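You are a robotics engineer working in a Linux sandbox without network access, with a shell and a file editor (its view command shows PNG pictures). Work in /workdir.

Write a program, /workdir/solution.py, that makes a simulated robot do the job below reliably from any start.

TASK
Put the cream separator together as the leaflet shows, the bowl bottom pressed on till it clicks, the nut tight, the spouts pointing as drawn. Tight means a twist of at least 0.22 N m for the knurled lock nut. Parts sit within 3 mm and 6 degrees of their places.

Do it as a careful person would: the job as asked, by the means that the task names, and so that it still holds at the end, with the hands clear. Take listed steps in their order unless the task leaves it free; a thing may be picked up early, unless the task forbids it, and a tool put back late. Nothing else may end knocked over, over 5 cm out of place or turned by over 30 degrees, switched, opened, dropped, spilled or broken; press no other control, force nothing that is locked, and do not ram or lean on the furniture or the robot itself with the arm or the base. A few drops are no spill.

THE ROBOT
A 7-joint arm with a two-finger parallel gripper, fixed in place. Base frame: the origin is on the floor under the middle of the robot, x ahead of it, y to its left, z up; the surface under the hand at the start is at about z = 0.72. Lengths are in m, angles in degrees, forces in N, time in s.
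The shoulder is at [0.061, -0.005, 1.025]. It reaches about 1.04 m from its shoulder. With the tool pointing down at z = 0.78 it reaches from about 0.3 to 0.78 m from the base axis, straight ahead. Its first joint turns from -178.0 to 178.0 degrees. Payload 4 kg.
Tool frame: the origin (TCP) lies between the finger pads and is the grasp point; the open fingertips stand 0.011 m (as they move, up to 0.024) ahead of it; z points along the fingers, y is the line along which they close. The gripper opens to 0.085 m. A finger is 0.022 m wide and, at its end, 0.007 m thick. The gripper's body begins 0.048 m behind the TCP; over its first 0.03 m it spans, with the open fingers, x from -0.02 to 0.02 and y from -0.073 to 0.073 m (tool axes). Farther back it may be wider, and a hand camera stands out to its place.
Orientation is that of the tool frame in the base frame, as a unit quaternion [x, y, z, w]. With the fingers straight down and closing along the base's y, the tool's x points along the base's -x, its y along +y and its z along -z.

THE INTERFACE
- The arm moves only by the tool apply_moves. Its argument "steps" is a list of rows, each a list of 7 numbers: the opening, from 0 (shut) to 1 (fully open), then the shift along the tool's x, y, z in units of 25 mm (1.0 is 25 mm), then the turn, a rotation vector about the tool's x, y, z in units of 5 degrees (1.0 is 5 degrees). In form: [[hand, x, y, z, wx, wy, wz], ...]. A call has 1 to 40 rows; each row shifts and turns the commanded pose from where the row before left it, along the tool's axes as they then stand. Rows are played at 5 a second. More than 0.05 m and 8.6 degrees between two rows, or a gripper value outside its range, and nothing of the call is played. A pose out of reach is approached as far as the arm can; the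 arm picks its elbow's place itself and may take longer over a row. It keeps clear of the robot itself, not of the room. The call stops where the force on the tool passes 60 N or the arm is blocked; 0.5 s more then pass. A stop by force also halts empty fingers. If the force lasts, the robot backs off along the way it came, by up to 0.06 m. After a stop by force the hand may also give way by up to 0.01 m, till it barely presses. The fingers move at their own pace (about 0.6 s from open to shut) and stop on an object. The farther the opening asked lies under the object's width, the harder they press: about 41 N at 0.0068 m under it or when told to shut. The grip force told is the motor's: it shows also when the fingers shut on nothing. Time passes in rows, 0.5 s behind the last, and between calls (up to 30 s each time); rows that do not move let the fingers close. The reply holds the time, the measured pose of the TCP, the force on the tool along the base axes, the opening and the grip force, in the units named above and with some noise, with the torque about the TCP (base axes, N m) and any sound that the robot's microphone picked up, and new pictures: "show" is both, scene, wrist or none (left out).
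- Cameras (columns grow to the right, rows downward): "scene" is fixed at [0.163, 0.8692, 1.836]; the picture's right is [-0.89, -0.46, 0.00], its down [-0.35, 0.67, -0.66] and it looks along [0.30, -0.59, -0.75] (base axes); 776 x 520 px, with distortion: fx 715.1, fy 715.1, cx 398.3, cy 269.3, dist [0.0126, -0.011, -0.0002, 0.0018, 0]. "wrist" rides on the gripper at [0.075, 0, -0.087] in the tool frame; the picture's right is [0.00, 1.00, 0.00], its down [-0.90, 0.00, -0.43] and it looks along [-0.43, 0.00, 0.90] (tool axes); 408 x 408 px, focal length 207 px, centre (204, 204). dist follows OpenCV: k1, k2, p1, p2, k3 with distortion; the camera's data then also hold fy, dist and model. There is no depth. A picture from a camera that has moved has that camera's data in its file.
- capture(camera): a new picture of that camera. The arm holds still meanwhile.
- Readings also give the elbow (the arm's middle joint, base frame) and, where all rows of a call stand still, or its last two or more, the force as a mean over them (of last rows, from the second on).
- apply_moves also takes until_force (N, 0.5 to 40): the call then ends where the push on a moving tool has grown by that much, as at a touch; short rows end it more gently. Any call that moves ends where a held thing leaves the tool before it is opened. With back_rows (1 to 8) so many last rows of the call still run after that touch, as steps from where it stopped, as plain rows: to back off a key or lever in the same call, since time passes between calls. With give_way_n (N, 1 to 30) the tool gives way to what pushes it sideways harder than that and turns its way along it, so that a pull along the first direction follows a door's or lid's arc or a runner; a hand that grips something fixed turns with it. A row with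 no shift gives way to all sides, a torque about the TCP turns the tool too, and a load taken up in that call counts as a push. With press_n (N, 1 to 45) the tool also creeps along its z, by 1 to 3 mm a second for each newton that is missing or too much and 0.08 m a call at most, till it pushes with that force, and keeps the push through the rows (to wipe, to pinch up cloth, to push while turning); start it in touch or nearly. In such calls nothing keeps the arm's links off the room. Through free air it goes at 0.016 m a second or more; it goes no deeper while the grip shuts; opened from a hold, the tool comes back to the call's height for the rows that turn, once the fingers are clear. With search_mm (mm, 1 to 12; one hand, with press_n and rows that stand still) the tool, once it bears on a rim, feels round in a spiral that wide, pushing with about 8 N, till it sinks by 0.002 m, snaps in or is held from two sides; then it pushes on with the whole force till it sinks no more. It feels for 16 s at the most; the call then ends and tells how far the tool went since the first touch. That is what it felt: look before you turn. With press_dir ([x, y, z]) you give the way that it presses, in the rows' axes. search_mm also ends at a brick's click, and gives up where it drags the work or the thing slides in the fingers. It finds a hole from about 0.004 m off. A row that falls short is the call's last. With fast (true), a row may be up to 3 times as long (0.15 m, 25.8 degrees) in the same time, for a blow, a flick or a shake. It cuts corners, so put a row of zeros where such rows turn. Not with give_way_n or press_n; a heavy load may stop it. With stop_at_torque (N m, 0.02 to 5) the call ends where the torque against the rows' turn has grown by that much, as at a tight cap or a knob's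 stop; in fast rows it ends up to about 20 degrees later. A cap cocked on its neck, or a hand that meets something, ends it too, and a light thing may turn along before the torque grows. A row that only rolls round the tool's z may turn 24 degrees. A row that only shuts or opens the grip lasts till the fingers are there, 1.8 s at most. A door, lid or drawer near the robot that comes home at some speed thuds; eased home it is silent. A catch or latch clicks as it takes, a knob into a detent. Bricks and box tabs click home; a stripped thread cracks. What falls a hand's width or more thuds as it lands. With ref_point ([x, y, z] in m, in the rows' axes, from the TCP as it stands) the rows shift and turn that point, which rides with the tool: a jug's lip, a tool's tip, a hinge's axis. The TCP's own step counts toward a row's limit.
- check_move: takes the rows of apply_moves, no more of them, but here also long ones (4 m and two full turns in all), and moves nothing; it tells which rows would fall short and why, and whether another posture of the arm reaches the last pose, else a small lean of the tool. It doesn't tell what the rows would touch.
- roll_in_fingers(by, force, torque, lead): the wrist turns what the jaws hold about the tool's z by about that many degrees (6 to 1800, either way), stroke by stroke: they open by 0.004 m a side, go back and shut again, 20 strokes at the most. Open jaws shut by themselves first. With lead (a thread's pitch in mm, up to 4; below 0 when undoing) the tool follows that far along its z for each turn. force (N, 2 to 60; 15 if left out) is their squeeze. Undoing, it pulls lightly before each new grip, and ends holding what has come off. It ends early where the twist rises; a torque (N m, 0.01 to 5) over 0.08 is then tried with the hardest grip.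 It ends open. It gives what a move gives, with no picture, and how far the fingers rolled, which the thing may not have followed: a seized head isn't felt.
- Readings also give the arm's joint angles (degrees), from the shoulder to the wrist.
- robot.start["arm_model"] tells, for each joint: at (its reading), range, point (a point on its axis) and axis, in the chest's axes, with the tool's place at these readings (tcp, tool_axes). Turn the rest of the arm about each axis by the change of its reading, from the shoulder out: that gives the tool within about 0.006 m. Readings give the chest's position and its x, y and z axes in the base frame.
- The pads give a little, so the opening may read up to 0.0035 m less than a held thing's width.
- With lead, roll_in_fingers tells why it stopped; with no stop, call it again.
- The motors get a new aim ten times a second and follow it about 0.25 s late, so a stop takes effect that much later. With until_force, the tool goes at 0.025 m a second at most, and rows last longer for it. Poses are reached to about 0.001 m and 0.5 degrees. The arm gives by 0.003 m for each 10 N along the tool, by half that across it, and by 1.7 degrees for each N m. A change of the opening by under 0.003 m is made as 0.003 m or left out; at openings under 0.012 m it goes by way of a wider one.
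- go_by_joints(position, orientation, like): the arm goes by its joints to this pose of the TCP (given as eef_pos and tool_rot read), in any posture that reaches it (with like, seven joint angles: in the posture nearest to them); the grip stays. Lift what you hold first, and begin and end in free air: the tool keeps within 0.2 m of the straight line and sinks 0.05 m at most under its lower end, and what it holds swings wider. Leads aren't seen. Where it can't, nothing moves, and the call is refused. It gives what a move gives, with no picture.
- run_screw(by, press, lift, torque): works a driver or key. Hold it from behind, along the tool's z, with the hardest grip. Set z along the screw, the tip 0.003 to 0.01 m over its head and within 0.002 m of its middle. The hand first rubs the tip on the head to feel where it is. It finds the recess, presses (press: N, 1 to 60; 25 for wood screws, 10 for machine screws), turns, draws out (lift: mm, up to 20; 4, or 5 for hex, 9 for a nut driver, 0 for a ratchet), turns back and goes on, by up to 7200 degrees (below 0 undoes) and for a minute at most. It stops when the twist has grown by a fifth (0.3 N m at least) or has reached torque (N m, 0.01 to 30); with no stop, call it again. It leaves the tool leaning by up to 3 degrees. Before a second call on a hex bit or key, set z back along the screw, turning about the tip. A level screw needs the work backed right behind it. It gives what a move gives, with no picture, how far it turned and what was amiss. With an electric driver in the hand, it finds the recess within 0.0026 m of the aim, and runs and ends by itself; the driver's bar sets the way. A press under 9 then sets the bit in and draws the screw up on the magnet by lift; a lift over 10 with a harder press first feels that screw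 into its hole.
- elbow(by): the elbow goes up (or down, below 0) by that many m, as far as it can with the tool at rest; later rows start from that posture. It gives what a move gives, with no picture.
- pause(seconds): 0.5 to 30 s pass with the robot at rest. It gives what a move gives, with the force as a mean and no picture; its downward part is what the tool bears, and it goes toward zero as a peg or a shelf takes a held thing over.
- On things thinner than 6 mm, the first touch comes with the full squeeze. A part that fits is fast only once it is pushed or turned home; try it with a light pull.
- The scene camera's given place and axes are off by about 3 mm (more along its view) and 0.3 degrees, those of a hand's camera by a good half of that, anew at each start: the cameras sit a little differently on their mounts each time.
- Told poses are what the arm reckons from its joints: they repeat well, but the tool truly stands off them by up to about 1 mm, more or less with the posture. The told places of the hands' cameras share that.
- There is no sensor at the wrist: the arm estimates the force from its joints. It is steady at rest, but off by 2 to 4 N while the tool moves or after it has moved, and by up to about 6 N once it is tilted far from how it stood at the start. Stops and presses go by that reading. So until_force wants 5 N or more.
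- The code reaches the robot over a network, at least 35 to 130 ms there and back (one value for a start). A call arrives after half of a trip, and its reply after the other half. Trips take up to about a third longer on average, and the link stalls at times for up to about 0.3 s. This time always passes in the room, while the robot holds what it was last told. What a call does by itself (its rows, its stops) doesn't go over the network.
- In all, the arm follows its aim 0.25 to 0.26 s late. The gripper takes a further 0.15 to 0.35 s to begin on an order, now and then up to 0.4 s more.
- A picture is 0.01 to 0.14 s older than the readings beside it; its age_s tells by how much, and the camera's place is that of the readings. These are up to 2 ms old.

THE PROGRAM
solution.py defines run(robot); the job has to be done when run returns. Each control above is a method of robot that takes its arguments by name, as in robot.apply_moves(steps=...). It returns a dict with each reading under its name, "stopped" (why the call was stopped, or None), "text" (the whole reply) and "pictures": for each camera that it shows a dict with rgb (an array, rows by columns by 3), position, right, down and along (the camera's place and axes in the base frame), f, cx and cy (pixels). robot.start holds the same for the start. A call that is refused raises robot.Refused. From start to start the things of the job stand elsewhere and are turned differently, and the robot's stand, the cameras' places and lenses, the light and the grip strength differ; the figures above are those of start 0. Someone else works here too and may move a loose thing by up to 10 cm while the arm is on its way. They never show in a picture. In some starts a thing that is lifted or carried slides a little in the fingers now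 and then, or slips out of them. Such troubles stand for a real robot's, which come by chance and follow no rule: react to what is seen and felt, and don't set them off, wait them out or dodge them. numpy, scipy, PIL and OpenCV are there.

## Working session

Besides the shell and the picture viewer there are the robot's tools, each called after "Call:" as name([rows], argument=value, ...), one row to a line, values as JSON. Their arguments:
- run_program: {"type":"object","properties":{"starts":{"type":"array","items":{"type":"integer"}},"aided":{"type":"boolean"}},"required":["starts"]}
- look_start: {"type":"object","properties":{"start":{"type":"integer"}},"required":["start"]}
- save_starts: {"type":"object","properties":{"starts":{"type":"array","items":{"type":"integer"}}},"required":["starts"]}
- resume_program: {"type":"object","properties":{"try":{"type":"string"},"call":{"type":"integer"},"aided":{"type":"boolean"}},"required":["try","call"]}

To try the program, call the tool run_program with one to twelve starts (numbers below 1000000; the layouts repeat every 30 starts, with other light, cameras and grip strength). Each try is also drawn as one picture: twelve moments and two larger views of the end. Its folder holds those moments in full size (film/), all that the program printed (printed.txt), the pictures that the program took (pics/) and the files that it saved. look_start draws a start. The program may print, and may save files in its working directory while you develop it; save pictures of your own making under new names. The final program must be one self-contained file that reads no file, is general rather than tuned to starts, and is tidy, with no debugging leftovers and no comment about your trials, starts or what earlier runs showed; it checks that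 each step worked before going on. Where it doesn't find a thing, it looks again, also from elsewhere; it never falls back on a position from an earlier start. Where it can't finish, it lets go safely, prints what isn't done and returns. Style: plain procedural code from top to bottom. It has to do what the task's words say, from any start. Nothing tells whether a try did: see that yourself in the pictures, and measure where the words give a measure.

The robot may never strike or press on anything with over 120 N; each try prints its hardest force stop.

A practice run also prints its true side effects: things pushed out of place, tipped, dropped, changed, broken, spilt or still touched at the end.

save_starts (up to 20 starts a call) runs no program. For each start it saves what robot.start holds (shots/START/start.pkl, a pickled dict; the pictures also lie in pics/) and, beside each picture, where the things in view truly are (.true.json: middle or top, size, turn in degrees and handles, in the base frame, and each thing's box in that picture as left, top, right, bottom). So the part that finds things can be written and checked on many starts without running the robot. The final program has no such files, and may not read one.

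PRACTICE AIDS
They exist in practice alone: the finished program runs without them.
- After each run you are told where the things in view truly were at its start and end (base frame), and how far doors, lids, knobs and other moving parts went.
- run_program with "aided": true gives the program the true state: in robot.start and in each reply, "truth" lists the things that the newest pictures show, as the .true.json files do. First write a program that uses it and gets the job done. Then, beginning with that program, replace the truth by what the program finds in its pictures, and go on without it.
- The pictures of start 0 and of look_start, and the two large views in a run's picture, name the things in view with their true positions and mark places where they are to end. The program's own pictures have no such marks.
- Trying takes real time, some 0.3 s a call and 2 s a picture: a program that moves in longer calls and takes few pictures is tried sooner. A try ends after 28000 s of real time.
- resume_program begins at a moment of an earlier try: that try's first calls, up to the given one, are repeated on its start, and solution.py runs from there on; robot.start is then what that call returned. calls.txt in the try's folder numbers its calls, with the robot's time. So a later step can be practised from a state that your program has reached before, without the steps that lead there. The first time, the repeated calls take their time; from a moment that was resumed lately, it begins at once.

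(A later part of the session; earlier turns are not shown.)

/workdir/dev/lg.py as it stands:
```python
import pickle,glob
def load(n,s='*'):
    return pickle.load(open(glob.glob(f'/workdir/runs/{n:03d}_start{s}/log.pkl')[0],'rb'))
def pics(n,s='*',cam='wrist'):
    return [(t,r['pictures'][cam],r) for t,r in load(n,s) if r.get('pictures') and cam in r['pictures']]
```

```bash
cd /workdir/dev; cat src/d_vision.py src/e_find.py
```

```text
def prepare_parts():
    """Adds to each part its size, a raster of its cross-section and points along its edges."""
    for name, part in PARTS.items():
        solid = np.array(part["solid"], float)
        part["bulk"] = BULK.get(name, [(0, solid[:, 0].max(), 0, solid[:, 1].max())])
        part["radius"], part["height"] = solid.max(0) * MM
        raster = np.zeros((300, 200), np.uint8)
        cv2.fillPoly(raster, [np.int32(np.round(solid * 2 + [0, 4]))], 1)
        part["raster"] = cv2.erode(raster, np.ones((3, 3), np.uint8)) > 0
        points, along = [], []
        for radius, height in part["rims"]:
            ring = circle(radius, height, int(np.clip(2.4 * radius, 16, 96)))
            points.append(ring)
            along.append(np.cross(UP, ring) / radius)
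        for a, b in np.array(part.get("lines", []), float):
            length = np.linalg.norm(b - a)
            points.append(np.linspace(a, b, int(np.clip(length / 3, 9, 30)))[1:-1])
            along.append(np.tile((b - a) / length, (len(points[-1]), 1)))
        part["edge"] = np.concatenate([np.full(len(p), i) for i, p in enumerate(points)])
        part["points"], part["along"] = np.vstack(points) * MM, np.vstack(along)


def make_view(picture, tool=None, width=None):
    """A picture with its camera; a wrist picture also has the hand that hides part of it."""
    axes = np.array([picture["right"], picture["down"], picture["along"]], float).T
    rgb = np.asarray(picture["rgb"], np.float32) / 255
    tone = cv2.GaussianBlur(0.7 * np.arcsin(np.sqrt(0.04 + 0.92 * rgb)), (0, 0), 0.7)
    return dict(told=pose(picture["position"], Rotation.from_matrix(axes).as_matrix()), tool=tool, width=width,
                rgb=rgb, tone=tone, dx=cv2.Scharr(tone, -1, 1, 0) / 32, dy=cv2.Scharr(tone, -1, 0, 1) / 32,
                focal=np.array([picture["f"], picture.get("fy", picture["f"])]),
                centre=np.array([picture["cx"], picture["cy"]]) - 0.5, dist=picture.get("dist"))


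def camera(view):
    return view["told"] if view["tool"] is None else view["told"] @ STATE["mount"]


def project(view, points):
    local = apply(inverse(camera(view)), points)
    xy = local[..., :2] / np.maximum(local[..., 2:], 0.01)
    if view["dist"] is not None:
        k1, k2, p1, p2, k3 = view["dist"]
        x, y = np.clip(xy[..., 0], -2, 2), np.clip(xy[..., 1], -2, 2)
        r2 = x * x + y * y
        gain = 1 + r2 * (k1 + r2 * (k2 + r2 * k3))
        xy = np.stack([x * gain + 2 * p1 * x * y + p2 * (r2 + 2 * x * x),
                       y * gain + 2 * p2 * x * y + p1 * (r2 + 2 * y * y)], -1)
    return xy * view["focal"] + view["centre"]


def sample(image, pixels):
    return cv2.remap(image, pixels.astype(np.float32), None, cv2.INTER_LINEAR, borderMode=cv2.BORDER_REPLICATE)


def behind_part(name, frame, points, eye):
    """Which points the part, standing at this frame, hides from the eye."""
    part = PARTS[name]
    start = apply(inverse(frame), points)
    way = apply(inverse(frame), eye) - start
    way /= np.linalg.norm(way, axis=1, keepdims=True)
    middle = ((UP * part["height"] / 2 - start) * way).sum(1)
    size = np.hypot(part["radius"], part["height"] / 2)
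    first, last = np.maximum(middle - size, 1.5 * MM), np.maximum(middle + size, 1.5 * MM)
    steps = first[:, None] + (last - first)[:, None] * np.linspace(0, 1, 48) ** 1.5
    ray = start[:, None] + way[:, None] * steps[..., None]
    column = np.minimum(np.hypot(ray[..., 0], ray[..., 1]) * 2000 + 0.5, 199).astype(int)
    row = np.clip(ray[..., 2] * 2000 + 4.5, 0, 299).astype(int)
    return part["raster"][row, column].any(1)


def in_sight(view, points):
    """Which points lie in the picture and are not hidden by the gripper."""
    pixels = project(view, points)
    rows, columns = view["rgb"].shape[:2]
    free = (pixels > 3).all(1) & (pixels < [columns - 4, rows - 4]).all(1)
    if view["tool"] is None:
        return free
    eye = apply(inverse(view["tool"]), camera(view)[:3, 3])
    way = apply(inverse(view["tool"]), points) - eye + 1e-9
    for low, high in hand_boxes(view["width"]):
        a, b = (low - 1.2 * MM - eye) / way, (high + 1.2 * MM - eye) / way
        free &= np.minimum(a, b).max(1) > np.minimum(np.maximum(a, b).min(1), 1)
    return free & (pixels[:, 1] < 0.8 * rows)


def visible_edges(name, frame, view, cover=(), lines_only=False):
    """Points on the part's edges and outline that this view shows, their directions and edge numbers."""
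    part = PARTS[name]
    eye = camera(view)[:3, 3]
    x, y, _ = apply(inverse(frame), eye)
    points, along, edge = [part["points"]], [part["along"]], [part["edge"]]
    for number, (radius, low, high) in enumerate(part.get("walls", [])):
        if np.hypot(x, y) > 1.3 * radius * MM:
            heights = np.linspace(low, high, int((high - low) / 3) + 2)
            for side in (-1, 1):
                angle = np.arctan2(y, x) + side * np.arccos(radius * MM / np.hypot(x, y))
                points.append((np.outer(heights, UP) + radius * np.array([np.cos(angle), np.sin(angle), 0])) * MM)
                along.append(np.tile(UP, (len(heights), 1)))
                edge.append(np.full(len(heights), -1 - number))
    points, along, edge = np.vstack(points), np.vstack(along), np.concatenate(edge)
    world = apply(frame, points)
    free = in_sight(view, world) & (edge >= len(part["rims"]) if lines_only else True)
    for other, place in [(name, frame), *cover]:
        if free.any():
            free[free] = ~behind_part(other, place, world[free], eye)
    return points[free], along[free], edge[free]


def edge_profiles(name, frame, view, offsets, cover, lines_only=False):
    """The edge strength across each visible edge point, and how the point moves with the part's pose."""
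    points, along, edge = visible_edges(name, frame, view, cover, lines_only)
    if len(points) < 8:
        return None
    world = apply(frame, points)
    pixels = project(view, world)
    tangent = project(view, apply(frame, points + along * 1e-4)) - pixels
    tangent /= np.linalg.norm(tangent, axis=1, keepdims=True) + 1e-12
    normal = tangent[:, ::-1] * [1, -1]
    across = pixels[:, None] + normal[:, None] * offsets[:, None]
    dx, dy = sample(view["dx"], across), sample(view["dy"], across)
    crossing = np.linalg.norm(dx * normal[:, None, :1] + dy * normal[:, None, 1:], axis=2)
    running = np.linalg.norm(dx * tangent[:, None, :1] + dy * tangent[:, None, 1:], axis=2)
    slope = np.stack([((project(view, world + step) - pixels) * normal).sum(1) for step in np.eye(3) * 1e-4], 1) * 1e4
    arm = world - apply(frame, UP * PARTS[name]["height"] / 2)
    return dict(points=points, edge=edge, pixels=pixels, normal=normal, crossing=crossing, view=view,
                strength=np.maximum(crossing - 1.5 * running, 0), slope=np.c_[slope, np.cross(arm, slope)])


def moved(name, frame, change):
    middle = apply(frame, UP * PARTS[name]["height"] / 2)
    turn = rot(change[3:])
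    return pose(middle + change[:3] + turn @ (frame[:3, 3] - middle), turn @ frame[:3, :3])


def nearest_edges(profile, offsets):
    """For each point the offset in pixels of the nearest edge, and the trust in it."""
    crossing = profile["crossing"]
    peak = np.zeros(crossing.shape, bool)
    peak[:, 1:-1] = (crossing[:, 1:-1] >= crossing[:, :-2]) & (crossing[:, 1:-1] > crossing[:, 2:])
    trust = peak * profile["strength"] / (profile["strength"] + FAINT)
    best = np.clip((trust * np.exp(-offsets ** 2 / 3)).argmax(1), 1, len(offsets) - 2)
    rows = np.arange(len(best))
    before, at, after = crossing[rows, best - 1], crossing[rows, best], crossing[rows, best + 1]
    between = np.clip(0.5 * (before - after) / np.minimum(before - 2 * at + after, -1e-9), -0.5, 0.5)
    return offsets[best] + between * (offsets[1] - offsets[0]), trust[rows, best]


def fit(name, guess, views, shift=3, rise=2, tilt=2, spin=0, cover=()):
    """Fits the part to the views from a guess that is off by about so many mm and degrees.

    Gives the pose, the share of its visible edges that the pictures bear out, and the matched edges.
    """
    spread = np.r_[np.array([shift, shift, rise]) * MM, np.radians([tilt, tilt, spin])] + 1e-6
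    random = np.random.default_rng(0)
    frame, total = guess, np.zeros(6)
    for scale in (1.0, 0.3):
        offsets = np.arange(-14, 14.1, 0.5)
        profiles = [p for p in (edge_profiles(name, frame, view, offsets, cover) for view in views) if p]
        if not profiles:
            return guess, 0.0, []
        strength = np.vstack([p["strength"] for p in profiles])
        slope = np.vstack([p["slope"] for p in profiles])
        keep = random.permutation(len(slope))[:500]
        strength, slope = strength[keep] / (strength[keep] + 2 * FAINT), slope[keep]
        mean, sigma = np.zeros(6), spread * scale
        for blur in (2.5, 2, 1.5, 1, 0.5)[0 if scale == 1 else 2:]:
            table = cv2.GaussianBlur(strength, (0, 1), blur * scale ** 0.5)
            trials = mean + sigma * random.normal(size=(400, 6))
            trials[0] = mean
            index = np.clip(np.rint(trials @ slope.T * 2) + len(offsets) // 2, 0, len(offsets) - 1).astype(int)
            merit = table[np.arange(len(slope)), index].mean(1) - 0.004 * (((total + trials) / spread) ** 2).sum(1)
            best = trials[np.argsort(-merit)[:20]]
            mean, sigma = best[:6].mean(0), best.std(0) + 0.05 * spread * scale
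        frame, total = moved(name, frame, mean), total + mean
    offsets = np.arange(-2.5, 2.6, 0.5)
    for _ in range(3):
        profiles = [p for p in (edge_profiles(name, frame, view, offsets, cover) for view in views) if p]
        if not profiles:
            return guess, 0.0, []
        for profile in profiles:
            profile["miss"], profile["trust"] = nearest_edges(profile, offsets)
        slope, miss, trust = (np.concatenate([p[key] for p in profiles]) for key in ("slope", "miss", "trust"))
        change = np.zeros(6)
        for _ in range(4):
            weight = trust / (1 + ((miss - slope @ change) / 0.6) ** 2)
            change = np.linalg.solve(slope.T @ (slope * weight[:, None]) + np.diag(spread ** -2),
                                     slope.T @ (weight * miss) - total / spread ** 2)
        frame, total = moved(name, frame, change), total + change
    return frame, float(np.mean(trust * np.exp(-(miss - slope @ change) ** 2))), profiles


def calibrate(views):
    """Finds how the wrist camera sits on its mount from where it sees the open finger pads."""
    mounts = np.array([inverse(view["tool"]) @ view["told"] for view in views])
    told = pose(mounts[:, :3, 3].mean(0), Rotation.from_matrix(mounts[:, :3, :3]).mean().as_matrix())
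    in_tool = [dict(view, tool=None, told=told) for view in views]
    starts = [pose(told[:3, 2] * depth) for depth in (-0.005, 0, 0.005)]
    pads, score, _ = max((fit("finger pads", start, in_tool, 3, 3, 0) for start in starts), key=lambda f: f[1])
    STATE["eye"] = inverse(pads) @ told
    STATE["mount"] = inverse(told) @ STATE["eye"]
    return score

def laid_flat(view):
    """The view's colours and its edge directions, doubled, as they fall on a grid on the table."""
    if "flat" not in view:
        steps = (np.arange(400) - 200) * CELL
        grid = np.dstack([*np.meshgrid(steps, steps), np.zeros((400, 400))]) + [*camera(view)[:2, 3], TABLE]
        pixels = project(view, grid)
        tone = sample(view["tone"], pixels)
        field = ((cv2.Scharr(tone, -1, 1, 0) + 1j * cv2.Scharr(tone, -1, 0, 1)) ** 2).sum(2) / 32 ** 2
        field *= in_sight(view, grid.reshape(-1, 3)).reshape(400, 400) / (abs(field) + (1.5 * FAINT) ** 2)
        view["flat"] = sample(view["rgb"], pixels), np.float32(field.real), np.float32(field.imag)
    return view["flat"]


def ring_answer(view, radius, height, tint=None):
    """For each cell of the grid, how much the view shows a rim, or a tint, on a circle around it."""
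    eye = camera(view)[2, 3]
    scale = (eye - TABLE) / (eye - height)
    size = radius * scale / CELL
    steps = np.arange(-int(size) - 3, int(size) + 4)
    z = steps + 1j * steps[:, None] + 1e-9
    ring = np.exp(-0.5 * ((abs(z) - size) / (0.6 + 0.015 * size)) ** 2)
    ring, doubled = ring / ring.sum(), (z / abs(z)) ** 2
    rgb, cosine, sine = laid_flat(view)
    if tint:
        answer = cv2.filter2D(np.float32(likeness(rgb, tint)), -1, ring)
    else:
        answer = cv2.filter2D(cosine, -1, ring * doubled.real) + cv2.filter2D(sine, -1, ring * doubled.imag)
    back = np.array([[scale, 0, 200 * (1 - scale)], [0, scale, 200 * (1 - scale)]])
    return cv2.warpAffine(answer, back, (400, 400), flags=cv2.INTER_LINEAR | cv2.WARP_INVERSE_MAP)


def round_places(name, view, count):
    """The places on the table where this view shows rims and a colour most like those of the part."""
    part = PARTS[name]
    foot = TABLE + part["foot"] * MM
    if camera(view)[2, 3] < foot + part["height"] + 0.05:
        return []
    first, second, tinted = (ring_answer(view, radius * MM, foot + height * MM, *tint)
                             for radius, height, *tint in part["rims"][:2] + part["tints"][:1])
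    merit = (first + 0.5 * maximum_filter(second, 3)) * (0.4 + 0.6 * np.minimum(1.5 * tinted, 1))
    rows, columns = np.nonzero((merit == maximum_filter(merit, 7)) & (merit > 0.2))
    x, y, _ = camera(view)[:3, 3]
    places = [(merit[r, c], pose([x + (c - 200) * CELL, y + (r - 200) * CELL, foot])) for r, c in zip(rows, columns)]
    return sorted(places, key=lambda place: -place[0])[:count]


def likeness(rgb, tint):
    """From 0 to 1, how well these colours pass for the tint."""
    shade = np.log(rgb + 0.02)
    shade = np.stack([shade[..., 0] - shade[..., 1], shade[..., 2] - shade[..., 1], shade.max(-1)], -1)
    return np.exp(-(((shade - np.clip(shade, *TINTS[tint])) / [0.08, 0.1, 0.25]) ** 2).sum(-1))


def colours_at(points, views, cover):
    """The colours that the views show at those of these points that nothing hides."""
    colours = [np.zeros((0, 3))]
    for view in views:
        free = in_sight(view, points)
        for name, frame in cover:
            free &= ~behind_part(name, frame, points, camera(view)[:3, 3])
        colours.append(sample(view["rgb"], project(view, points)[None])[0][free])
    return np.vstack(colours)


def tint_match(name, frame, views):
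    match = 1.0
    for radius, height, tint in PARTS[name]["tints"]:
        colours = colours_at(apply(frame, circle(radius, height + 0.5, 24) * MM), views, [(name, frame)])
        match *= 0.4 + 0.6 * likeness(np.median(colours, 0), tint) if len(colours) > 3 else 0.8
    return match


def turned_to_mark(name, frame, views):
    """Turns a part that is not round about its axis till its lines and its mark agree with the views."""
    part = PARTS[name]
    mark = np.linspace(*part["mark"][:2], 9) * MM
    merits = []
    for angle in range(0, 360, 3):
        turned = frame @ pose(axes=rot_z(angle))
        colours = colours_at(apply(turned, mark), views, [(name, frame)])
        match = (likeness(colours, part["mark"][2]).sum() + 1) / (len(colours) + 4)
        edges = [np.zeros(10)]
        for view in views if match > 0.2 else []:
            profile = edge_profiles(name, turned, view, np.arange(-2.0, 2.1), [], lines_only=True)
            edges += [profile["strength"].max(1)] if profile else []
        edges = np.concatenate(edges)
        merits.append((np.mean(edges / (edges + 2 * FAINT)) * (0.3 + match), angle))
    return fit(name, frame @ pose(axes=rot_z(max(merits)[1])), views, 1, 1, 1, 3)[:2]


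def candidates(name, views, near=None):
    """Poses at which the views may show this part, each with a merit from 0 to 1."""
    many = 9 if name in ("cone disc", "tap pin") else 4
    places = sorted((place for view in views for place in round_places(name, view, many)), key=lambda p: -p[0])
    tried, found = [], []
    for _, guess in places:
        if len(tried) > many + 4 or any(apart(guess, other) < 0.008 for other in tried):
            continue
        tried.append(guess)
        showing = [view for view in views if in_sight(view, apply(guess, PARTS[name]["points"])).mean() > 0.3]
        showing.sort(key=lambda view: apart(camera(view), guess))
        frame, score = max((fit(name, guess, showing[:4], 3, 3, tilt)[:2] for tilt in (1, 7)), key=lambda f: f[1])
        match = tint_match(name, frame, showing[:3])
        if "mark" in PARTS[name] and score * match > 0.25:
            frame, score = turned_to_mark(name, frame, showing[:4])
        astray = max(abs(frame[2, 3] - TABLE - PARTS[name]["foot"] * MM) - 0.014, 0)
        found.append((score * match * np.exp(-(astray / 0.005) ** 2), frame))
    return found


def find_parts(names, views):
    """Shares out the round things in the views among these parts; gives each one's pose, or None."""
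    places, entries = [], []
    for name in dict.fromkeys(names):
        entries += [(merit, name, frame) for merit, frame in candidates(name, views) if merit > 0.25]
    for merit, name, frame in sorted(entries, key=lambda entry: -entry[0]):
        for place in places:
            first, (_, there) = next(iter(place.items()))
            if apart(frame, there) < 0.9 * max(PARTS[name]["radius"], PARTS[first]["radius"]):
                place.setdefault(name, (merit, frame))
                break
        else:
            places.append({name: (merit, frame)})
    merits = np.array([[place.get(name, [0])[0] for place in places] + [0.01] * len(names) for name in names])
    chosen = linear_sum_assignment(merits, maximize=True)[1]
    STATE["debug"] = merits, chosen
    return [places[i][name][1] if i < len(places) else None for name, i in zip(names, chosen)]


def find_leaflet(views, base):
    """The middle of the leaflet's lower edge, with x to its back, from where the views show white paper."""
    width, back, up = SHEET
    across, along = (grid.ravel() for grid in np.meshgrid(np.linspace(-0.56, 0.56, 15), np.linspace(-0.08, 0.92, 11)))
    points = np.c_[along * back, across * width, np.maximum(along, 0) * up]
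    sign = np.where((abs(across) < 0.5) & (along > 0), 1, -2.5)
    masks = []
    for view in views:
        rows, columns = view["rgb"].shape[:2]
        mask = cv2.blur(np.float32(likeness(view["rgb"] * 1.3, "white")), (7, 7)) - 0.4
        mask[int(0.56 * rows):] = mask[0] = mask[:, 0] = mask[:, -1] = 0
        masks.append(mask)
    random = np.random.default_rng(0)
    trials = random.uniform([-0.45, -0.5, -0.6], [-0.05, 0.5, 0.6], (12000, 3))
    for spread in (0.02, 0.01, 0.005, 0.002, 0):
        turn = np.exp(1j * (trials[:, 2:] + np.pi)) * (points[:, 0] + 1j * points[:, 1])
        local = np.dstack([turn.real + trials[:, :1], turn.imag + trials[:, 1:2], 0 * turn.real + points[:, 2]])
        merit = sum(sample(mask, project(view, apply(base, local))) for view, mask in zip(views, masks)) @ sign
        best = trials[np.argsort(-merit)[:20]]
        trials = np.vstack([best, best.repeat(80, 0) + random.normal(size=(1600, 3)) * spread * [1, 1, 4]])
    return base @ pose([*best[0, :2], 0], rot_z(180 + np.degrees(best[0, 2])))
```

```bash
cd /workdir/dev; cat src/f_arm.py src/g_steps.py; cat hook.py rd.py
```

```text
def arm_at(angles):
    """The tool's pose at these joint angles, and a point on each joint's axis with that axis."""
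    model = STATE["robot"].start["arm_model"]
    frame, points, axes = pose(STATE["reading"]["chest position"]), [], []
    for angle, at, point, axis in zip(angles, model["at"], np.array(model["point"]), np.array(model["axis"])):
        points.append(apply(frame, point))
        axes.append(frame[:3, :3] @ axis)
        turn = rot(axis / np.linalg.norm(axis) * np.radians(angle - at))
        frame = frame @ pose(point - turn @ point, turn)
    return frame @ pose(model["tcp"], np.transpose(model["tool_axes"])), np.array(points), np.array(axes)


def joints_for(target):
    """Joint angles that reach this pose with the elbow up, or None."""
    reach = np.linalg.norm(apply(target, -WRIST * UP) - SHOULDER)
    if not 0.27 < reach < 0.722:
        return None
    angles = np.array([bearing(target), 35, 0, 75, 0, 65, wrap(heading(target @ DOWN) - bearing(target))])
    for _ in range(40):
        frame, points, axes = arm_at(angles)
        error = np.r_[target[:3, 3] - frame[:3, 3], 0.3 * rotvec(target[:3, :3] @ frame[:3, :3].T)]
        if np.linalg.norm(error) < 3e-4:
            angles = wrap(angles)
            low, high = np.transpose(STATE["robot"].start["arm_model"]["range"])
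            return angles if (angles > low + 4).all() and (angles < high - 4).all() else None
        slope = np.r_[np.cross(axes, frame[:3, 3] - points).T, 0.3 * axes.T] * [1, 1, 0, 1, 1, 1, 1]
        step = np.degrees(slope.T @ np.linalg.solve(slope @ slope.T + 1e-4 * np.eye(6), error))
        angles = angles + step * min(1, 25 / abs(step).max())
    return None


def bearing(frame):
    """The direction in which the shoulder sees this place."""
    return np.degrees(np.arctan2(frame[1, 3] - SHOULDER[1], frame[0, 3] - SHOULDER[0]))


def hand_over(place, tilt=0, turn=0):
    """The tool at this place with the camera on its outer side, leaning outward and turned by so much."""
    return pose(place, rot_z(bearing(pose(place))) @ rot([0, -np.radians(tilt), 0]) @ rot_z(turn)) @ DOWN


def in_reach(frame):
    """The same pose, drawn in towards the shoulder or pushed out from it as far as the arm needs."""
    outward = rot_z(bearing(frame))[:, 0]
    for shift in sorted(np.arange(-0.3, 0.15, 0.02), key=abs):
        if joints_for(shifted(frame, outward * shift)) is not None:
            return shifted(frame, outward * shift)
    return None


def hand_balls(width):
    """Balls (x, y, z, radius) in the tool frame that fill the fingers, the gripper, its camera and the wrist."""
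    tip, gap = fingertip(width) / MM, width / 2 / MM
    finger = [(x, gap + 3.7, tip - back, 4) for x in (-7.5, 0, 7.5) for back in (3.7, 11, 19)]
    finger += [(x, gap + 8, tip - 30, 8) for x in (-4, 4)]
    finger += [(0, gap + 19, tip - 46, 14), (0, 0.55 * gap + 36, tip - 65, 14), (0, 50, -82, 18)]
    body = [(0, 0, -88, 38), (0, 0, -125, 42), (80, 0, -97, 34), (45, 0, -128, 30)]
    body += [(0, 0, z, 48) for z in (-170, -210, -250, -290)]
    return np.array(finger + [(x, -y, z, r) for x, y, z, r in finger] + body) * MM


def part_balls(name, grip):
    """Small balls in the tool frame around a part that the hand holds."""
    rings = [circle(radius, height, 16) + [x, 0, 0] for x, radius, low, high in PARTS[name]["bulk"]
             for height in (low, (low + high) / 2, high)]
    points = apply(grip, np.vstack(rings) * MM)
    return np.c_[points, np.full(len(points), MM)]


def clearance(tools, balls, skip=()):
    """How near these balls come to the leaflet, the wall and the things, at each of these poses of the tool."""
    tools = np.asarray(tools)
    centres = np.einsum("pij,nj->pni", tools[:, :3, :3], balls[:, :3]) + tools[:, None, :3, 3]
    gap = np.where(balls[:, 3] > 0.01, centres[..., 2] - TABLE - TRAY, 1.0)
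    for thing in STATE["things"]:
        if thing["frame"] is not None and not any(thing is other for other in skip):
            x, y, z = np.moveaxis(apply(inverse(thing["frame"]), centres), 2, 0) / MM
            for offset, radius, low, high in PARTS[thing["name"]]["bulk"]:
                out, over = np.hypot(x - offset, y) - radius, np.maximum(low - z, z - high)
                distance = np.hypot(np.maximum(out, 0), np.maximum(over, 0)) + np.minimum(np.maximum(out, over), 0)
                gap = np.minimum(gap, distance * MM)
    if STATE["leaflet"] is not None:
        width, back, up = SHEET
        x, y, z = np.moveaxis(apply(inverse(STATE["leaflet"]), centres), 2, 0)
        gap = np.minimum(gap, np.max([(z * back - x * up) / np.hypot(back, up), abs(y) - width / 2, z - up], 0) - 0.008)
        gap = np.minimum(gap, WALL - apply(inverse(STATE["table"]), centres)[..., 1])
    return (gap - balls[:, 3]).min(1)


def call(control, **arguments):
    """Uses one of the robot's controls and keeps its reading."""
    STATE["reading"] = getattr(STATE["robot"], control)(**arguments)
    return STATE["reading"]


def tool():
    return pose(STATE["reading"]["eef_pos"], Rotation.from_quat(STATE["reading"]["tool_rot"]).as_matrix())


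def look():
    reading = call("apply_moves", steps=[[STATE["opening"], 0, 0, 0, 0, 0, 0]], show="wrist")
    return make_view(reading["pictures"]["wrist"], tool(), reading["width"])


def set_opening(width):
    STATE["opening"] = float(np.clip(width / SPAN, 0, 1))
    return call("apply_moves", steps=[[STATE["opening"], 0, 0, 0, 0, 0, 0]] * 2)


def move(target, pace=0.03, **options):
    """Goes straight to this pose in rows of at most this length; tells why it was stopped, or None."""
    start = tool()
    way, turn = target[:3, 3] - start[:3, 3], rotvec(start[:3, :3].T @ target[:3, :3])
    count = int(min(max(np.linalg.norm(way) / pace, np.degrees(np.linalg.norm(turn)) / 6), 39)) + 1
    rows = [[STATE["opening"], *(way @ start[:3, :3] @ rot(turn * i / count) / count / 0.025),
             *(np.degrees(turn) / count / 5)] for i in range(count)]
    return call("apply_moves", steps=np.array(rows).tolist(), **options)["stopped"]


def swing(target, angles):
    orientation = Rotation.from_matrix(target[:3, :3]).as_quat()
    return call("go_by_joints", position=target[:3, 3].tolist(), orientation=orientation.tolist(),
                like=angles.tolist())["stopped"]


def travel(target):
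    """Goes to a pose in free air by the lowest way that is clear; tells why it was stopped, or None."""
    held = STATE["held"]
    balls, skip = hand_balls(STATE["reading"]["width"]), []
    if held:
        balls, skip = np.vstack([balls, part_balls(held["name"], STATE["grip"])]), [held]
    start, ways = tool(), []
    enough = min(0.025, *(clearance([start, target], balls, skip) - 0.002))
    for height in (0, 0.9, 0.96, 1.02, 1.08, 1.14, 1.2):
        stops = [in_reach(shifted(end, UP * (height - end[2, 3]))) for end in (start, target)
                 if height > end[2, 3] + 0.01] + [target]
        angles = [None if stop is None else joints_for(stop) for stop in stops]
        if all(a is not None for a in angles):
            legs = zip([STATE["reading"]["joint angles"]] + angles, angles)
            path = [arm_at(q)[0] for a, b in legs for q in np.linspace(a, b, 25)[1:]]
            ways.append((clearance(path, balls, skip).min(), stops, angles))
            if ways[-1][0] > enough:
                break
    gap, stops, angles = max(ways, key=lambda way: way[0], default=(-1, [], []))
    if gap < min(enough, 0.003) - 0.003:
        return "no clear way"
    for stop, like in zip(stops, angles):
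        stopped = swing(stop, like)
        if stopped:
            return stopped
    return None
def thing_named(name):
    return next(thing for thing in STATE["things"] if thing["name"] == name)


def cover_for(thing):
    """The other things near this one, which may hide some of it."""
    return [(other["name"], other["frame"]) for other in STATE["things"]
            if other is not thing and other["frame"] is not None and apart(other["frame"], thing["frame"]) < 0.15]


def look_from(place, tilt=0):
    target = in_reach(hand_over(place, tilt))
    return [look()] if target is not None and travel(target) is None else []


def survey():
    """Finds the base, then looks over the table around it and finds the leaflet and the parts."""
    views, base = [], None
    for x, y in ((0.45, 0.1), (0.45, -0.15), (0.35, 0.35)):
        views += look_from([x, y, 1.03], 8)
        calibrate(views)
        base, = find_parts(["base"], views)
        if base is not None:
            break
    STATE["table"] = base
    for front, right, tilt in ((0.15, -0.13, 0), (0.15, -0.38, 0), (-0.02, -0.36, 15), (-0.04, -0.1, 15),
                               (-0.04, 0.12, 15), (-0.02, 0.33, 15), (0.15, 0.35, 0), (0.15, 0.11, 0)):
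        views += look_from(apply(base, np.array([front, right, 0.27])), tilt)
    calibrate(views)
    STATE["survey"] = views
    for thing, frame in zip(STATE["things"], find_parts(["base"] + ORDER, views)):
        thing["frame"] = frame
    STATE["leaflet"] = find_leaflet(views, base)


def hold(name, tips, tilt, side):
    """The tool's pose in the frame of a part that it holds."""
    grip = GRIPS[name]
    radius, slope = grip.get("wall", (0, 0))
    lean_over = rot([-side * np.radians(slope), 0, 0]) @ rot([0, -np.radians(tilt), 0])
    contact = np.array([-np.clip(tilt / 4, -5, 5) * MM, 0, fingertip(grip["width"] * MM)])
    return pose(np.array([0, side * radius, tips]) * MM, lean_over) @ DOWN @ pose(-contact)


def seat_of(thing):
    """Where the part belongs, as the separator now stands."""
    seat = SEATS[thing["name"]]
    discs = sum(other["done"] for other in STATE["things"] if other["name"] == thing["name"] and other is not thing)
    place = [*thing_named(seat["on"])["frame"][:2, 3], TABLE + (seat["height"] + discs * DISC_STEP) * MM]
    return pose(place, rot_z(heading(thing_named("base")["frame"]) + seat.get("points", 0)))


def tower_top():
    return max(thing["frame"][2, 3] + PARTS[thing["name"]]["height"] for thing in STATE["things"] if thing["done"])


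def crowding(gap):
    """The cost of passing things this closely."""
    return np.where(gap < 0.001, 30 - gap / MM, 6 * np.maximum(1 - gap / 0.02, 0) ** 2)


def plan_seating(thing, held):
    """How to turn the seat's frame for a part held in this way: the cost and the turn, or None."""
    seat = seat_of(thing)
    over = max(tower_top() - seat[2, 3], 0) + 0.035
    turns = [0] if "points" in SEATS[thing["name"]] else np.arange(0, 360, 15) + bearing(seat) - heading(seat)
    tools = np.array([seat @ pose(axes=rot_z(turn)) @ held for turn in turns])
    skip = [other for other in STATE["things"] if other["done"] or other is thing]
    costs = crowding(clearance(tools, hand_balls(GRIPS[thing["name"]]["width"] * MM), skip))
    costs = costs + [(wrap(heading(at @ DOWN) - bearing(at)) / 90) ** 2 for at in tools]
    for i in np.argsort(costs):
        if all(joints_for(shifted(tools[i], UP * rise)) is not None for rise in (0, over)):
            return costs[i], turns[i]
    return None


def ground_gap(thing, tools, width, views):
    """How far the fingertips stay over the table, or over a mat where the views show no wood."""
    corners = np.array([(x, side * (width / 2 + out), fingertip(GRIPS[thing["name"]]["width"] * MM))
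                        for x in (-0.0115, 0.0115) for side in (-1, 1) for out in (-0.004, 0.009)])
    gaps = []
    for points in (apply(at, corners) for at in tools):
        heights = points[:, 2] - TABLE
        for i in np.nonzero(heights < TRAY + 0.003)[0]:
            spot = np.array([[*points[i, :2], TABLE + TRAY]])
            colours = colours_at(spot, views, [(thing["name"], thing["frame"])]) + 0.02
            if not len(colours) or np.median(colours[:, 0] / colours[:, 1]) < 1.04:
                heights[i] -= TRAY
        gaps.append(heights.min())
    return np.array(gaps)


def plan_grip(thing, views):
    """The tool's pose, in the part's frame, that suits best both taking the part and seating it, or None."""
    name, frame = thing["name"], thing["frame"]
    grip = GRIPS[name]
    width = (grip["width"] + grip["play"]) * MM
    options = []
    for tilt in (0, 10, 20, 30, -15):
        if options and min(option[0] for option in options) < abs(tilt) / 5:
            continue
        for tips in grip["tips"]:
            for side in (1, -1) if "wall" in grip else (1,):
                holds = np.array([pose(axes=rot_z(turn)) @ hold(name, tips, tilt, side) for turn in range(0, 360, 10)])
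                tools = frame @ holds
                gap = np.min([clearance(frame @ pose(UP * rise) @ holds, hand_balls(width), [thing])
                              for rise in (0, 0.03, 0.06)], 0)
                costs = crowding(gap) + crowding(8 * ground_gap(thing, tools, width, views))
                costs += [(wrap(heading(at @ DOWN) - bearing(at)) / 110) ** 2 for at in tools]
                costs += abs(tilt) / 5 + (tips - grip["tips"][0]) / 2
                for i in np.argsort(costs):
                    if options and costs[i] >= min(option[0] for option in options):
                        break
                    if all(joints_for(shifted(tools[i], UP * rise)) is not None for rise in (0, 0.07)):
                        seating = plan_seating(thing, holds[i])
                        options += [(costs[i] + seating[0], holds[i])] if seating else []
    cost, held = min(options, key=lambda option: option[0], default=(99, None))
    STATE["debug"] = cost
    return held if cost < 36 else None


def refit(thing, views, shift, rise, tilt):
    """Fits a thing to new views; keeps the new pose and says so if the views bear it out."""
    name = thing["name"]
    frame, score, _ = fit(name, thing["frame"], views, shift, rise, tilt, 2 * ("mark" in PARTS[name]), cover_for(thing))
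    if score > 0.35:
        thing["frame"] = frame
    return score > 0.35


def refit_held(view):
    """Measures where the held part sits in the hand."""
    thing = STATE["held"]
    frame, score, _ = fit(thing["name"], view["tool"] @ STATE["grip"], [view], 1, 1.5, 2,
                          2 * ("mark" in PARTS[thing["name"]]))
    thing["frame"] = frame
    STATE["grip"] = inverse(view["tool"]) @ frame
    return score > 0.3


def take(thing):
    """Looks closely at the part, grips it and lifts it; tells what went wrong, or None."""
    name = thing["name"]
    grip = GRIPS[name]
    held = plan_grip(thing, STATE["survey"])
    if held is None:
        return "no way to grip it"
    set_opening((grip["width"] + grip["play"]) * MM)
    near = max(PARTS[name]["height"] - grip["tips"][0] * MM, 0) + 0.012
    trouble = travel(in_reach(thing["frame"] @ pose(UP * (near + 0.06)) @ held))
    if trouble:
        return trouble
    views = [look()]
    if not refit(thing, views, 2.5, 2, 5):
        return "not seen"
    move(thing["frame"] @ pose(UP * near) @ held)
    views.append(look())
    if not refit(thing, views, 1, 1.5, 3):
        return "not seen"
    move(thing["frame"] @ pose(UP * (near - 0.007)) @ held)
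    if move(thing["frame"] @ held, 0.005, until_force=7):
        return "touched"
    set_opening((grip["width"] - grip["squeeze"]) * MM)
    STATE["held"], STATE["grip"] = thing, inverse(tool()) @ thing["frame"]
    trouble = move(shifted(tool(), UP * 0.03), 0.008) or move(shifted(tool(), UP * 0.04))
    if trouble:
        return trouble
    return None if refit_held(look()) else "not in the hand"


def hand_for(frame):
    return frame @ inverse(STATE["grip"])


def at_height(frame, height):
    return shifted(frame, UP * (height - frame[2, 3]))


def put(thing):
    """Carries the held part over its seat, measures both, and lowers it by feel."""
    name = thing["name"]
    support = thing_named(SEATS[name]["on"])
    _, turn = plan_seating(thing, inverse(STATE["grip"]))
    seat = seat_of(thing) @ pose(axes=rot_z(turn))
    aside = (seat - hand_for(seat) @ STATE["eye"])[:3, 3] * [1, 1, 0]
    hover = shifted(at_height(seat, tower_top() + 0.035), aside / np.linalg.norm(aside) * PARTS[name]["radius"])
    trouble = travel(in_reach(hand_for(hover)))
    if trouble:
        return trouble
    view = look()
    if not refit_held(view):
        return "not in the hand"
    if not refit(support, [view], 1.5, 0.3, 0.2):
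        return "seat not seen"
    seat = seat_of(thing) @ pose(axes=rot_z(turn))
    mouth = TABLE + SEATS[name]["mouth"] * MM
    move(hand_for(at_height(seat, tower_top() + 0.016)))
    refit_held(look())
    trouble = move(hand_for(at_height(seat, min(tower_top() + 0.008, mouth + 0.014))), 0.005, until_force=7)
    trouble = trouble or move(hand_for(at_height(seat, mouth + 0.003)), 0.005, until_force=7)
    corners = np.array([(x, 0, fingertip(GRIPS[name]["width"] * MM)) for x in (-0.011, 0.011)])
    drop = GRIPS[name]["floor"] * MM - apply(inverse(STATE["grip"]), corners)[:, 2].min()
    trouble = trouble or move(hand_for(shifted(seat, UP * (drop if drop > 0 else -0.008))), 0.002, until_force=7)
    thing["frame"] = tool() @ STATE["grip"]
    if name == "bowl bottom":
        call("apply_moves", steps=[[STATE["opening"], 0, 0, 0, 0, 0, 0]] * 10, press_n=45)
        thing["frame"] = tool() @ STATE["grip"]
    set_opening((GRIPS[name]["width"] + GRIPS[name]["play"]) * MM)
    STATE["held"] = None
    if name == "lock nut":
        call("roll_in_fingers", by=1800, force=15, torque=0.3, lead=1.5)
    thing["done"] = True
    move(shifted(tool(), UP * 0.03), 0.01)
    move(shifted(tool(), UP * max(tower_top() + 0.045 - tool()[2, 3], 0.01)))
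    thing["frame"] = seat
    refit(thing, [look()], 1, 3, 2)
    return None


def run(robot):
    prepare_parts()
    STATE.update(robot=robot, reading=robot.start, mount=np.eye(4), leaflet=None, held=None, opening=1.0,
                 things=[dict(name=name, frame=None, done=name == "base") for name in ["base"] + ORDER])
    survey()
    for thing in STATE["things"][1:]:
        trouble = take(thing) or put(thing)
        if trouble:
            print(thing["name"], trouble)
            return


# ---- development logging ----
import pickle as _pk, time as _tm
_L=[];_N=[0];_T={}
def _f(f): return f"({f[0,3]*1000:.1f},{f[1,3]*1000:.1f},{f[2,3]*1000:.1f})l{lean(f):.1f}h{heading(f):.0f}"
def _say(*a): _L.append(('say',' '.join(str(x) for x in a)))
def _slim(r): return {k:({c:{a:b for a,b in p.items() if a!='rgb'} for c,p in v.items()} if k=='pictures' and v else v) for k,v in r.items()}
_call=call
def call(control,**a):
    r=_call(control,**a);_N[0]+=1
    _L.append(('call',_N[0],control,a,_slim(r)))
    return r
_mv=make_view
def make_view(*a,**k): return dict(_mv(*a,**k),n=_N[0])
_fit=fit
def fit(name,guess,views,*a,**k):
    r=_fit(name,guess,views,*a,**k)
    if not _T.get('quiet'): _L.append(('fit',name,guess,[v.get('n') for v in views],a,k,r[0],r[1],STATE['mount']))
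    return r
def _wrap(n,quiet=False,res=lambda r:r):
    f=globals()[n]
    def g(*a,**k):
        q=_T.get('quiet');_T['quiet']=quiet or q
        nm=a[0]['name'] if a and isinstance(a[0],dict) and 'name' in a[0] else ''
        if not quiet: _L.append(('enter',n,nm,_N[0],_pk.dumps({x:y for x,y in STATE.items() if x not in('robot','reading','survey')})))
        t=_tm.process_time();r=f(*a,**k);_T['quiet']=q
        _say(n,nm,'->',res(r),f'cpu {_tm.process_time()-t:.1f}')
        if n in('put','survey'): _pk.dump(_L,open('log.pkl','wb'))
        return r
    globals()[n]=g
_wrap('survey');_wrap('take');_wrap('put');_wrap('calibrate',True);_wrap('find_parts',True,lambda r:[None if f is None else _f(f) for f in r])
_wrap('plan_grip',True,lambda r:None if r is None else (round(float(STATE['debug']),1),_f(r@DOWN)))
_run=run
def run(robot):
    _L.append(('call',0,'start',{},_slim(robot.start)))
    try: _run(robot)
    finally: _pk.dump(_L,open('log.pkl','wb'))
"""rd.py RUN START [from-call [to-call]]: readable log"""
import sys,json,os
from vis import *
from PIL import Image
def rlog(run,s):
    d=f'/workdir/runs/{run:03d}_start{s}';return d,pickle.load(open(d+'/log.pkl','rb'))
def tl(r): return pose(r['eef_pos'],Rotation.from_quat(r['tool_rot']).as_matrix())
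def views_of(d,L):
    fs=sorted(glob.glob(d+'/pics/*_wrist.png'));cs=[e for e in L if e[0]=='call' and e[4].get('pictures') and 'wrist' in e[4]['pictures']]
    class Lazy(dict):
        def __missing__(s,n):
            i=[e[1] for e in cs].index(n);r=cs[i][4];s[n]=make_view(dict(r['pictures']['wrist'],rgb=np.array(Image.open(fs[i]).convert('RGB'))),tl(r),r['width']);s[n]['n']=n;return s[n]
    return Lazy(),{e[1]:e[4] for e in cs}
def foot(t):
    n,f=tpose(t);return n,f
if __name__=='__main__':
    d,L=rlog(int(sys.argv[1]),sys.argv[2]);a=int(sys.argv[3]) if len(sys.argv)>3 else 0;b=int(sys.argv[4]) if len(sys.argv)>4 else 9999
    n=0;P={e[1]:e[4] for e in L if e[0]=='call'}
    for e in L:
        if e[0]=='call': n=e[1]
        if not a<=n<=b: continue
        if e[0]=='call':
            r=e[4];k={x:y for x,y in e[3].items() if x not in('steps','position','orientation','like')}
            if 'show' in k: continue
            print(f"{n} {e[2][:5]} t{r['t']:.0f} {fmt(tl(r)@DOWN)} F{np.round(r['ft_force']).astype(int).tolist()} w{r['width']*1000:.1f}/{r['gripper_force']:.0f}",k or '',r['stopped'] or '',*[f'{x}={y}' for x,y in r.items() if x not in('stopped','text','t','eef_pos','tool_rot','ft_force','ft_torque','width','gripper_force','joint angles','elbow','chest position','chest axes','pictures','truth','arm_model')])
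        elif e[0]=='say': print('  #',e[1][:400])
        elif e[0]=='fit':
            tr=[(np.linalg.norm(f[:3,3]-e[6][:3,3]),f,t) for t in P[e[3][-1]].get('truth',[]) for m,f in [foot(t)] if m==e[1]] if e[3] and e[3][-1] in P else []
            s=''
            if tr: dd,f,t=min(tr,key=lambda x:x[0]);c=lambda g:apply(g,UP*PARTS[e[1]]['height']/2);s=f"err{np.round((c(e[6])-c(f))*1000,1).tolist()} z{f[2,3]*1000:.1f} tilt{t['tilt']}"
            print(f"    fit {e[1]} v{e[3]} q{e[7]:.2f} {fmt(e[6])} d{np.round((e[6]-e[2])[:3,3]*1000,1).tolist()}",s)
```

View /workdir/start0/pics/000_scene.png

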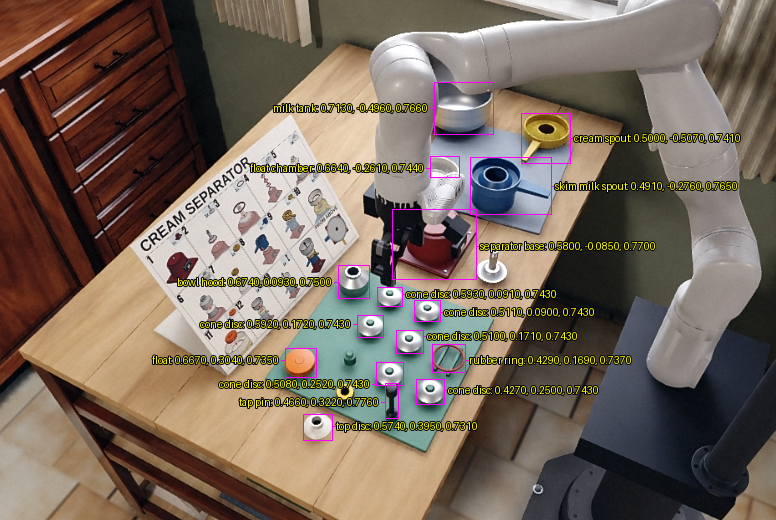

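```bash
cd /workdir/dev; cat vis.py mont.py; python3 rd.py 10 5 22 70; ls /workdir/runs/010_start5 /workdir/runs/010_start5/pics; cat /workdir/runs/010_start5/calls.txt | tail -30
```

```text
import glob,pickle,sys
STATE={};FAINT=0.01
for f in sorted(x[17:-3] for x in glob.glob('/workdir/dev/src/*.py')):
    try: exec(compile(open(f'/workdir/dev/src/{f}.py').read(),f,'exec'))
    except FileNotFoundError: pass
STATE['mount']=np.eye(4); prepare_parts()
from lg import *; from mont import mont
def V(r,cam='wrist'):
    if cam=='scene': return make_view(r['pictures'][cam])
    return make_view(r['pictures'][cam],pose(r['eef_pos'],Rotation.from_quat(r['tool_rot']).as_matrix()),r['width'])
NM={'separator base':'base'}
def tpose(t):
    n=NM.get(t['name'],t['name']);c=np.array(t['centre']);y=t['yaw']-90
    if 'spout' in n: c=c-0.0335*np.array([np.cos(np.radians(y)),np.sin(np.radians(y)),0])
    return n,pose(c-UP*PARTS[n]['height']/2,rot_z(y))
def truths(log):
    T={}
    for _,r in log:
        for t in r.get('truth',[]): T[(t['name'],tuple(t['centre']))]=t
    return [tpose(t)+(t,) for t in T.values()]
def show(name,frame,view,size=300,cover=(),zoom=1.25,label=None,extra=()):
    part=PARTS[name];ctr=apply(frame,UP*part['height']/2);p=project(view,ctr[None])[0]
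    d=apply(inverse(camera(view)),ctr)[2];h=max(part['radius'],part['height']/2)*view['focal'][0]/max(d,0.03)*zoom;s=size/(2*h)
    M=np.array([[s,0,size/2-s*p[0]],[0,s,size/2-s*p[1]]])
    im=cv2.warpAffine(np.uint8(255*view['rgb'][:,:,::-1]**0.8),M,(size,size),flags=cv2.INTER_CUBIC)
    for (n,f),col in zip([(name,frame),*extra],[(0,255,0),(255,0,255),(0,255,255)]):
        pts=visible_edges(n,f,view,cover)[0]
        if len(pts):
            for u in project(view,apply(f,pts))*s+M[:,2]: cv2.circle(im,(int(u[0]*16),int(u[1]*16)),14,col,-1,cv2.LINE_AA,4)
    if label: cv2.putText(im,label,(3,14),0,0.45,(0,255,255),1)
    return im
def fmt(f): return f"({f[0,3]*1000:.1f},{f[1,3]*1000:.1f},{f[2,3]*1000:.1f}) l{lean(f):.1f} h{heading(f):.1f}"
import sys,cv2,numpy as np
def mont(files,out,cols,scale=1.0,crop=None,labels=None):
    ims=[]
    for i,f in enumerate(files):
        im=cv2.imread(f) if isinstance(f,str) else f
        if crop: im=im[crop[1]:crop[3],crop[0]:crop[2]]
        im=cv2.resize(im,None,fx=scale,fy=scale,interpolation=cv2.INTER_CUBIC if scale>1 else cv2.INTER_AREA)
        if labels: cv2.putText(im,str(labels[i]),(5,18),0,0.6,(0,255,255),2)
        ims.append(im)
    h=max(i.shape[0] for i in ims);w=max(i.shape[1] for i in ims)
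    rows=(len(ims)+cols-1)//cols
    o=np.zeros((rows*h,cols*w,3),np.uint8)
    for i,im in enumerate(ims):
        o[i//cols*h:i//cols*h+im.shape[0],i%cols*w:i%cols*w+im.shape[1]]=im
    cv2.imwrite(out,o)
22 apply t58 (439.3,-29.4,827.6) l0.5 h-0.1 F[1, -1, 0] w29.5/0   joints allow a turn about the tool's z of=[250.0, -240.0]
    fit bowl bottom v[21, 23] q0.63 (439.9,-28.6,719.3) l0.5 h0.0 d[-0.0, -0.2, 0.2] 
24 apply t59 (440.3,-28.6,821.5) l0.5 h0.0 F[0, 0, 0] w29.5/0   joints allow a turn about the tool's z of=[240.0, -240.0]
25 apply t62 (440.5,-29.2,765.4) l0.5 h0.0 F[-1, -1, 1] w29.5/0 {'until_force': 7}  joints allow a turn about the tool's z of=[240.0, -230.0]
26 apply t64 (440.3,-29.3,765.8) l0.5 h0.0 F[0, -1, 1] w15.5/31   mean force=[-0.53, -1.23, 0.84] joints allow a turn about the tool's z of=[240.0, -230.0]
27 apply t65 (440.3,-30.0,795.8) l0.5 h-0.1 F[-1, -1, 0] w15.5/31   joints allow a turn about the tool's z of=[240.0, -230.0]
28 apply t66 (440.3,-29.4,836.7) l0.5 h0.0 F[0, -1, -2] w15.5/31   joints allow a turn about the tool's z of=[250.0, -240.0]
    fit bowl bottom v[29] q0.75 (439.9,-28.9,790.5) l0.4 h0.0 d[0.1, -0.3, 0.7] 
  # take bowl bottom -> None cpu 0.1
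30 go_by t68 (440.7,-29.5,900.3) l0.5 h0.0 F[0, -2, -2] w15.5/31  
31 go_by t70 (547.9,-32.4,900.7) l0.6 h-3.0 F[0, -1, -1] w15.5/32  
    fit bowl bottom v[32] q0.81 (548.4,-32.3,855.8) l0.2 h-3.0 d[0.7, -0.3, 0.7] 
    fit base v[32] q0.55 (579.5,-34.1,720.2) l0.5 h-179.7 d[0.4, -0.1, 0.2] err[-0.5, 0.5, 0.2] z720.0 tilt0
33 apply t72 (578.9,-33.8,881.2) l0.6 h-3.6 F[-1, 0, 0] w15.5/31   joints allow a turn about the tool's z of=[220.0, -220.0]
    fit bowl bottom v[34] q0.80 (579.6,-33.9,836.9) l0.3 h-3.4 d[0.2, 0.0, 0.4] 
35 apply t74 (579.1,-34.5,872.7) l0.8 h-3.0 F[-3, -2, 0] w15.5/31 {'until_force': 7}  joints allow a turn about the tool's z of=[220.0, -220.0]
36 apply t75 (578.2,-33.8,867.6) l1.3 h-3.6 F[0, 0, 0] w15.5/32 {'until_force': 7}  joints allow a turn about the tool's z of=[220.0, -220.0]
37 apply t78 (579.0,-34.0,853.3) l0.7 h-3.1 F[1, -1, 0] w15.5/32 {'until_force': 7} stopped in row 12: the force on the tool changed by as much as was asked; the commanded pose now lies on the row's line, as far along as the tool got joints allow a turn about the tool's z of=[220.0, -220.0] stopped in row 12=the force on the tool changed by as much as was asked; the commanded pose now lies on the row's line, as far along as the tool got
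38 apply t80 (579.4,-34.1,851.6) l1.2 h-3.2 F[-14, -2, 44] w15.5/32 {'press_n': 45}  mean force=[-10.93, -2.2, 33.88] joints allow a turn about the tool's z of=[220.0, -220.0] heard=snap
39 apply t82 (579.5,-34.0,851.6) l0.9 h-3.2 F[1, -2, 0] w29.5/0   mean force=[0.4, -1.85, -0.22] joints allow a turn about the tool's z of=[220.0, -220.0]
40 apply t84 (579.0,-34.1,854.9) l0.8 h-3.0 F[0, -2, 0] w29.2/0   joints allow a turn about the tool's z of=[220.0, -220.0]
41 apply t86 (578.7,-34.3,923.8) l0.8 h-3.0 F[-1, 0, 0] w29.2/0   joints allow a turn about the tool's z of=[220.0, -220.0]
    fit bowl bottom v[42] q0.72 (579.7,-34.0,807.9) l0.7 h-3.2 d[0.3, 0.1, -0.1] 
  # put bowl bottom -> None cpu 0.1
  # plan_grip rubber ring -> (0.0, '(0.0,0.0,17.5)l0.0h40') cpu 0.0
43 apply t88 (578.7,-34.2,923.4) l0.7 h-3.0 F[-1, 0, 1] w71.3/0   mean force=[-0.79, -0.27, 0.59] joints allow a turn about the tool's z of=[220.0, -220.0]
44 go_by t89 (578.8,-34.6,960.0) l0.8 h-3.0 F[0, 1, 0] w71.3/0  
45 go_by t92 (427.6,228.2,960.1) l0.8 h40.1 F[0, -1, 0] w71.3/0  
46 go_by t94 (427.4,227.8,833.1) l1.1 h40.0 F[-1, -1, 0] w71.3/0  
    fit rubber ring v[47] q0.66 (427.7,228.3,736.8) l0.9 h-0.0 d[0.7, 1.7, -1.7] err[-0.3, 0.3, 1.8] z735.0 tilt0
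48 apply t96 (428.2,228.2,770.1) l1.1 h40.0 F[-1, 0, 1] w71.3/0   joints allow a turn about the tool's z of=[240.0, -220.0]
    fit rubber ring v[47, 49] q0.68 (427.3,228.3,735.5) l0.4 h-0.0 d[-0.4, -0.0, -1.3] err[-0.7, 0.3, 0.5] z735.0 tilt0
50 apply t97 (427.7,227.9,763.5) l0.6 h40.0 F[0, -1, 2] w71.3/0   joints allow a turn about the tool's z of=[240.0, -220.0]
51 apply t98 (426.5,228.1,752.4) l0.6 h40.0 F[-2, -1, 0] w71.3/0 {'until_force': 7}  joints allow a turn about the tool's z of=[240.0, -230.0]
52 apply t100 (428.2,227.9,754.3) l0.1 h39.9 F[0, -2, 5] w57.6/2   mean force=[-0.35, -1.6, 3.35] joints allow a turn about the tool's z of=[240.0, -230.0]
53 apply t101 (427.1,229.1,782.8) l0.3 h40.0 F[-1, -1, -1] w57.2/0   joints allow a turn about the tool's z of=[240.0, -230.0]
54 apply t102 (427.3,229.0,822.9) l0.3 h40.0 F[0, 0, -1] w57.2/0   joints allow a turn about the tool's z of=[240.0, -230.0]
    fit rubber ring v[55] q0.09 (428.7,228.1,801.6) l1.9 h0.1 d[2.4, -1.2, -1.8] err[0.7, -0.9, 66.6] z735.0 tilt0
  # take rubber ring -> not in the hand cpu 0.2
/workdir/runs/010_start5:
calls.txt
film
film.png
log.pkl
pics
printed.txt
solution.py

/workdir/runs/010_start5/pics:
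000_scene.json
000_scene.png
000_wrist.json
000_wrist.png
003_wrist.json
003_wrist.png
005_wrist.json
005_wrist.png
008_wrist.json
008_wrist.png
010_wrist.json
010_wrist.png
013_wrist.json
013_wrist.png
015_wrist.json
015_wrist.png
018_wrist.json
018_wrist.png
020_wrist.json
020_wrist.png
023_wrist.json
023_wrist.png
027_wrist.json
027_wrist.png
029_wrist.json
029_wrist.png
037_wrist.json
037_wrist.png
040_wrist.json
040_wrist.png
043_wrist.json
043_wrist.png
053_wrist.json
053_wrist.png
059_wrist.json
059_wrist.png
061_wrist.json
061_wrist.png
068_wrist.json
068_wrist.png
26 63.6 s apply_moves
27 65.0 s apply_moves
28 66.0 s apply_moves
29 66.8 s apply_moves
30 68.3 s go_by_joints
31 70.0 s go_by_joints
32 70.8 s apply_moves
33 71.8 s apply_moves
34 72.6 s apply_moves
35 73.7 s apply_moves
36 74.7 s apply_moves
37 77.7 s apply_moves
38 80.3 s apply_moves
39 82.5 s apply_moves
40 84.5 s apply_moves
41 85.7 s apply_moves
42 86.5 s apply_moves
43 88.2 s apply_moves
44 89.3 s go_by_joints
45 91.7 s go_by_joints
46 93.6 s go_by_joints
47 94.4 s apply_moves
48 95.6 s apply_moves
49 96.4 s apply_moves
50 97.3 s apply_moves
51 98.5 s apply_moves
52 99.9 s apply_moves
53 101.3 s apply_moves
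54 102.3 s apply_moves
55 103.1 s apply_moves
```

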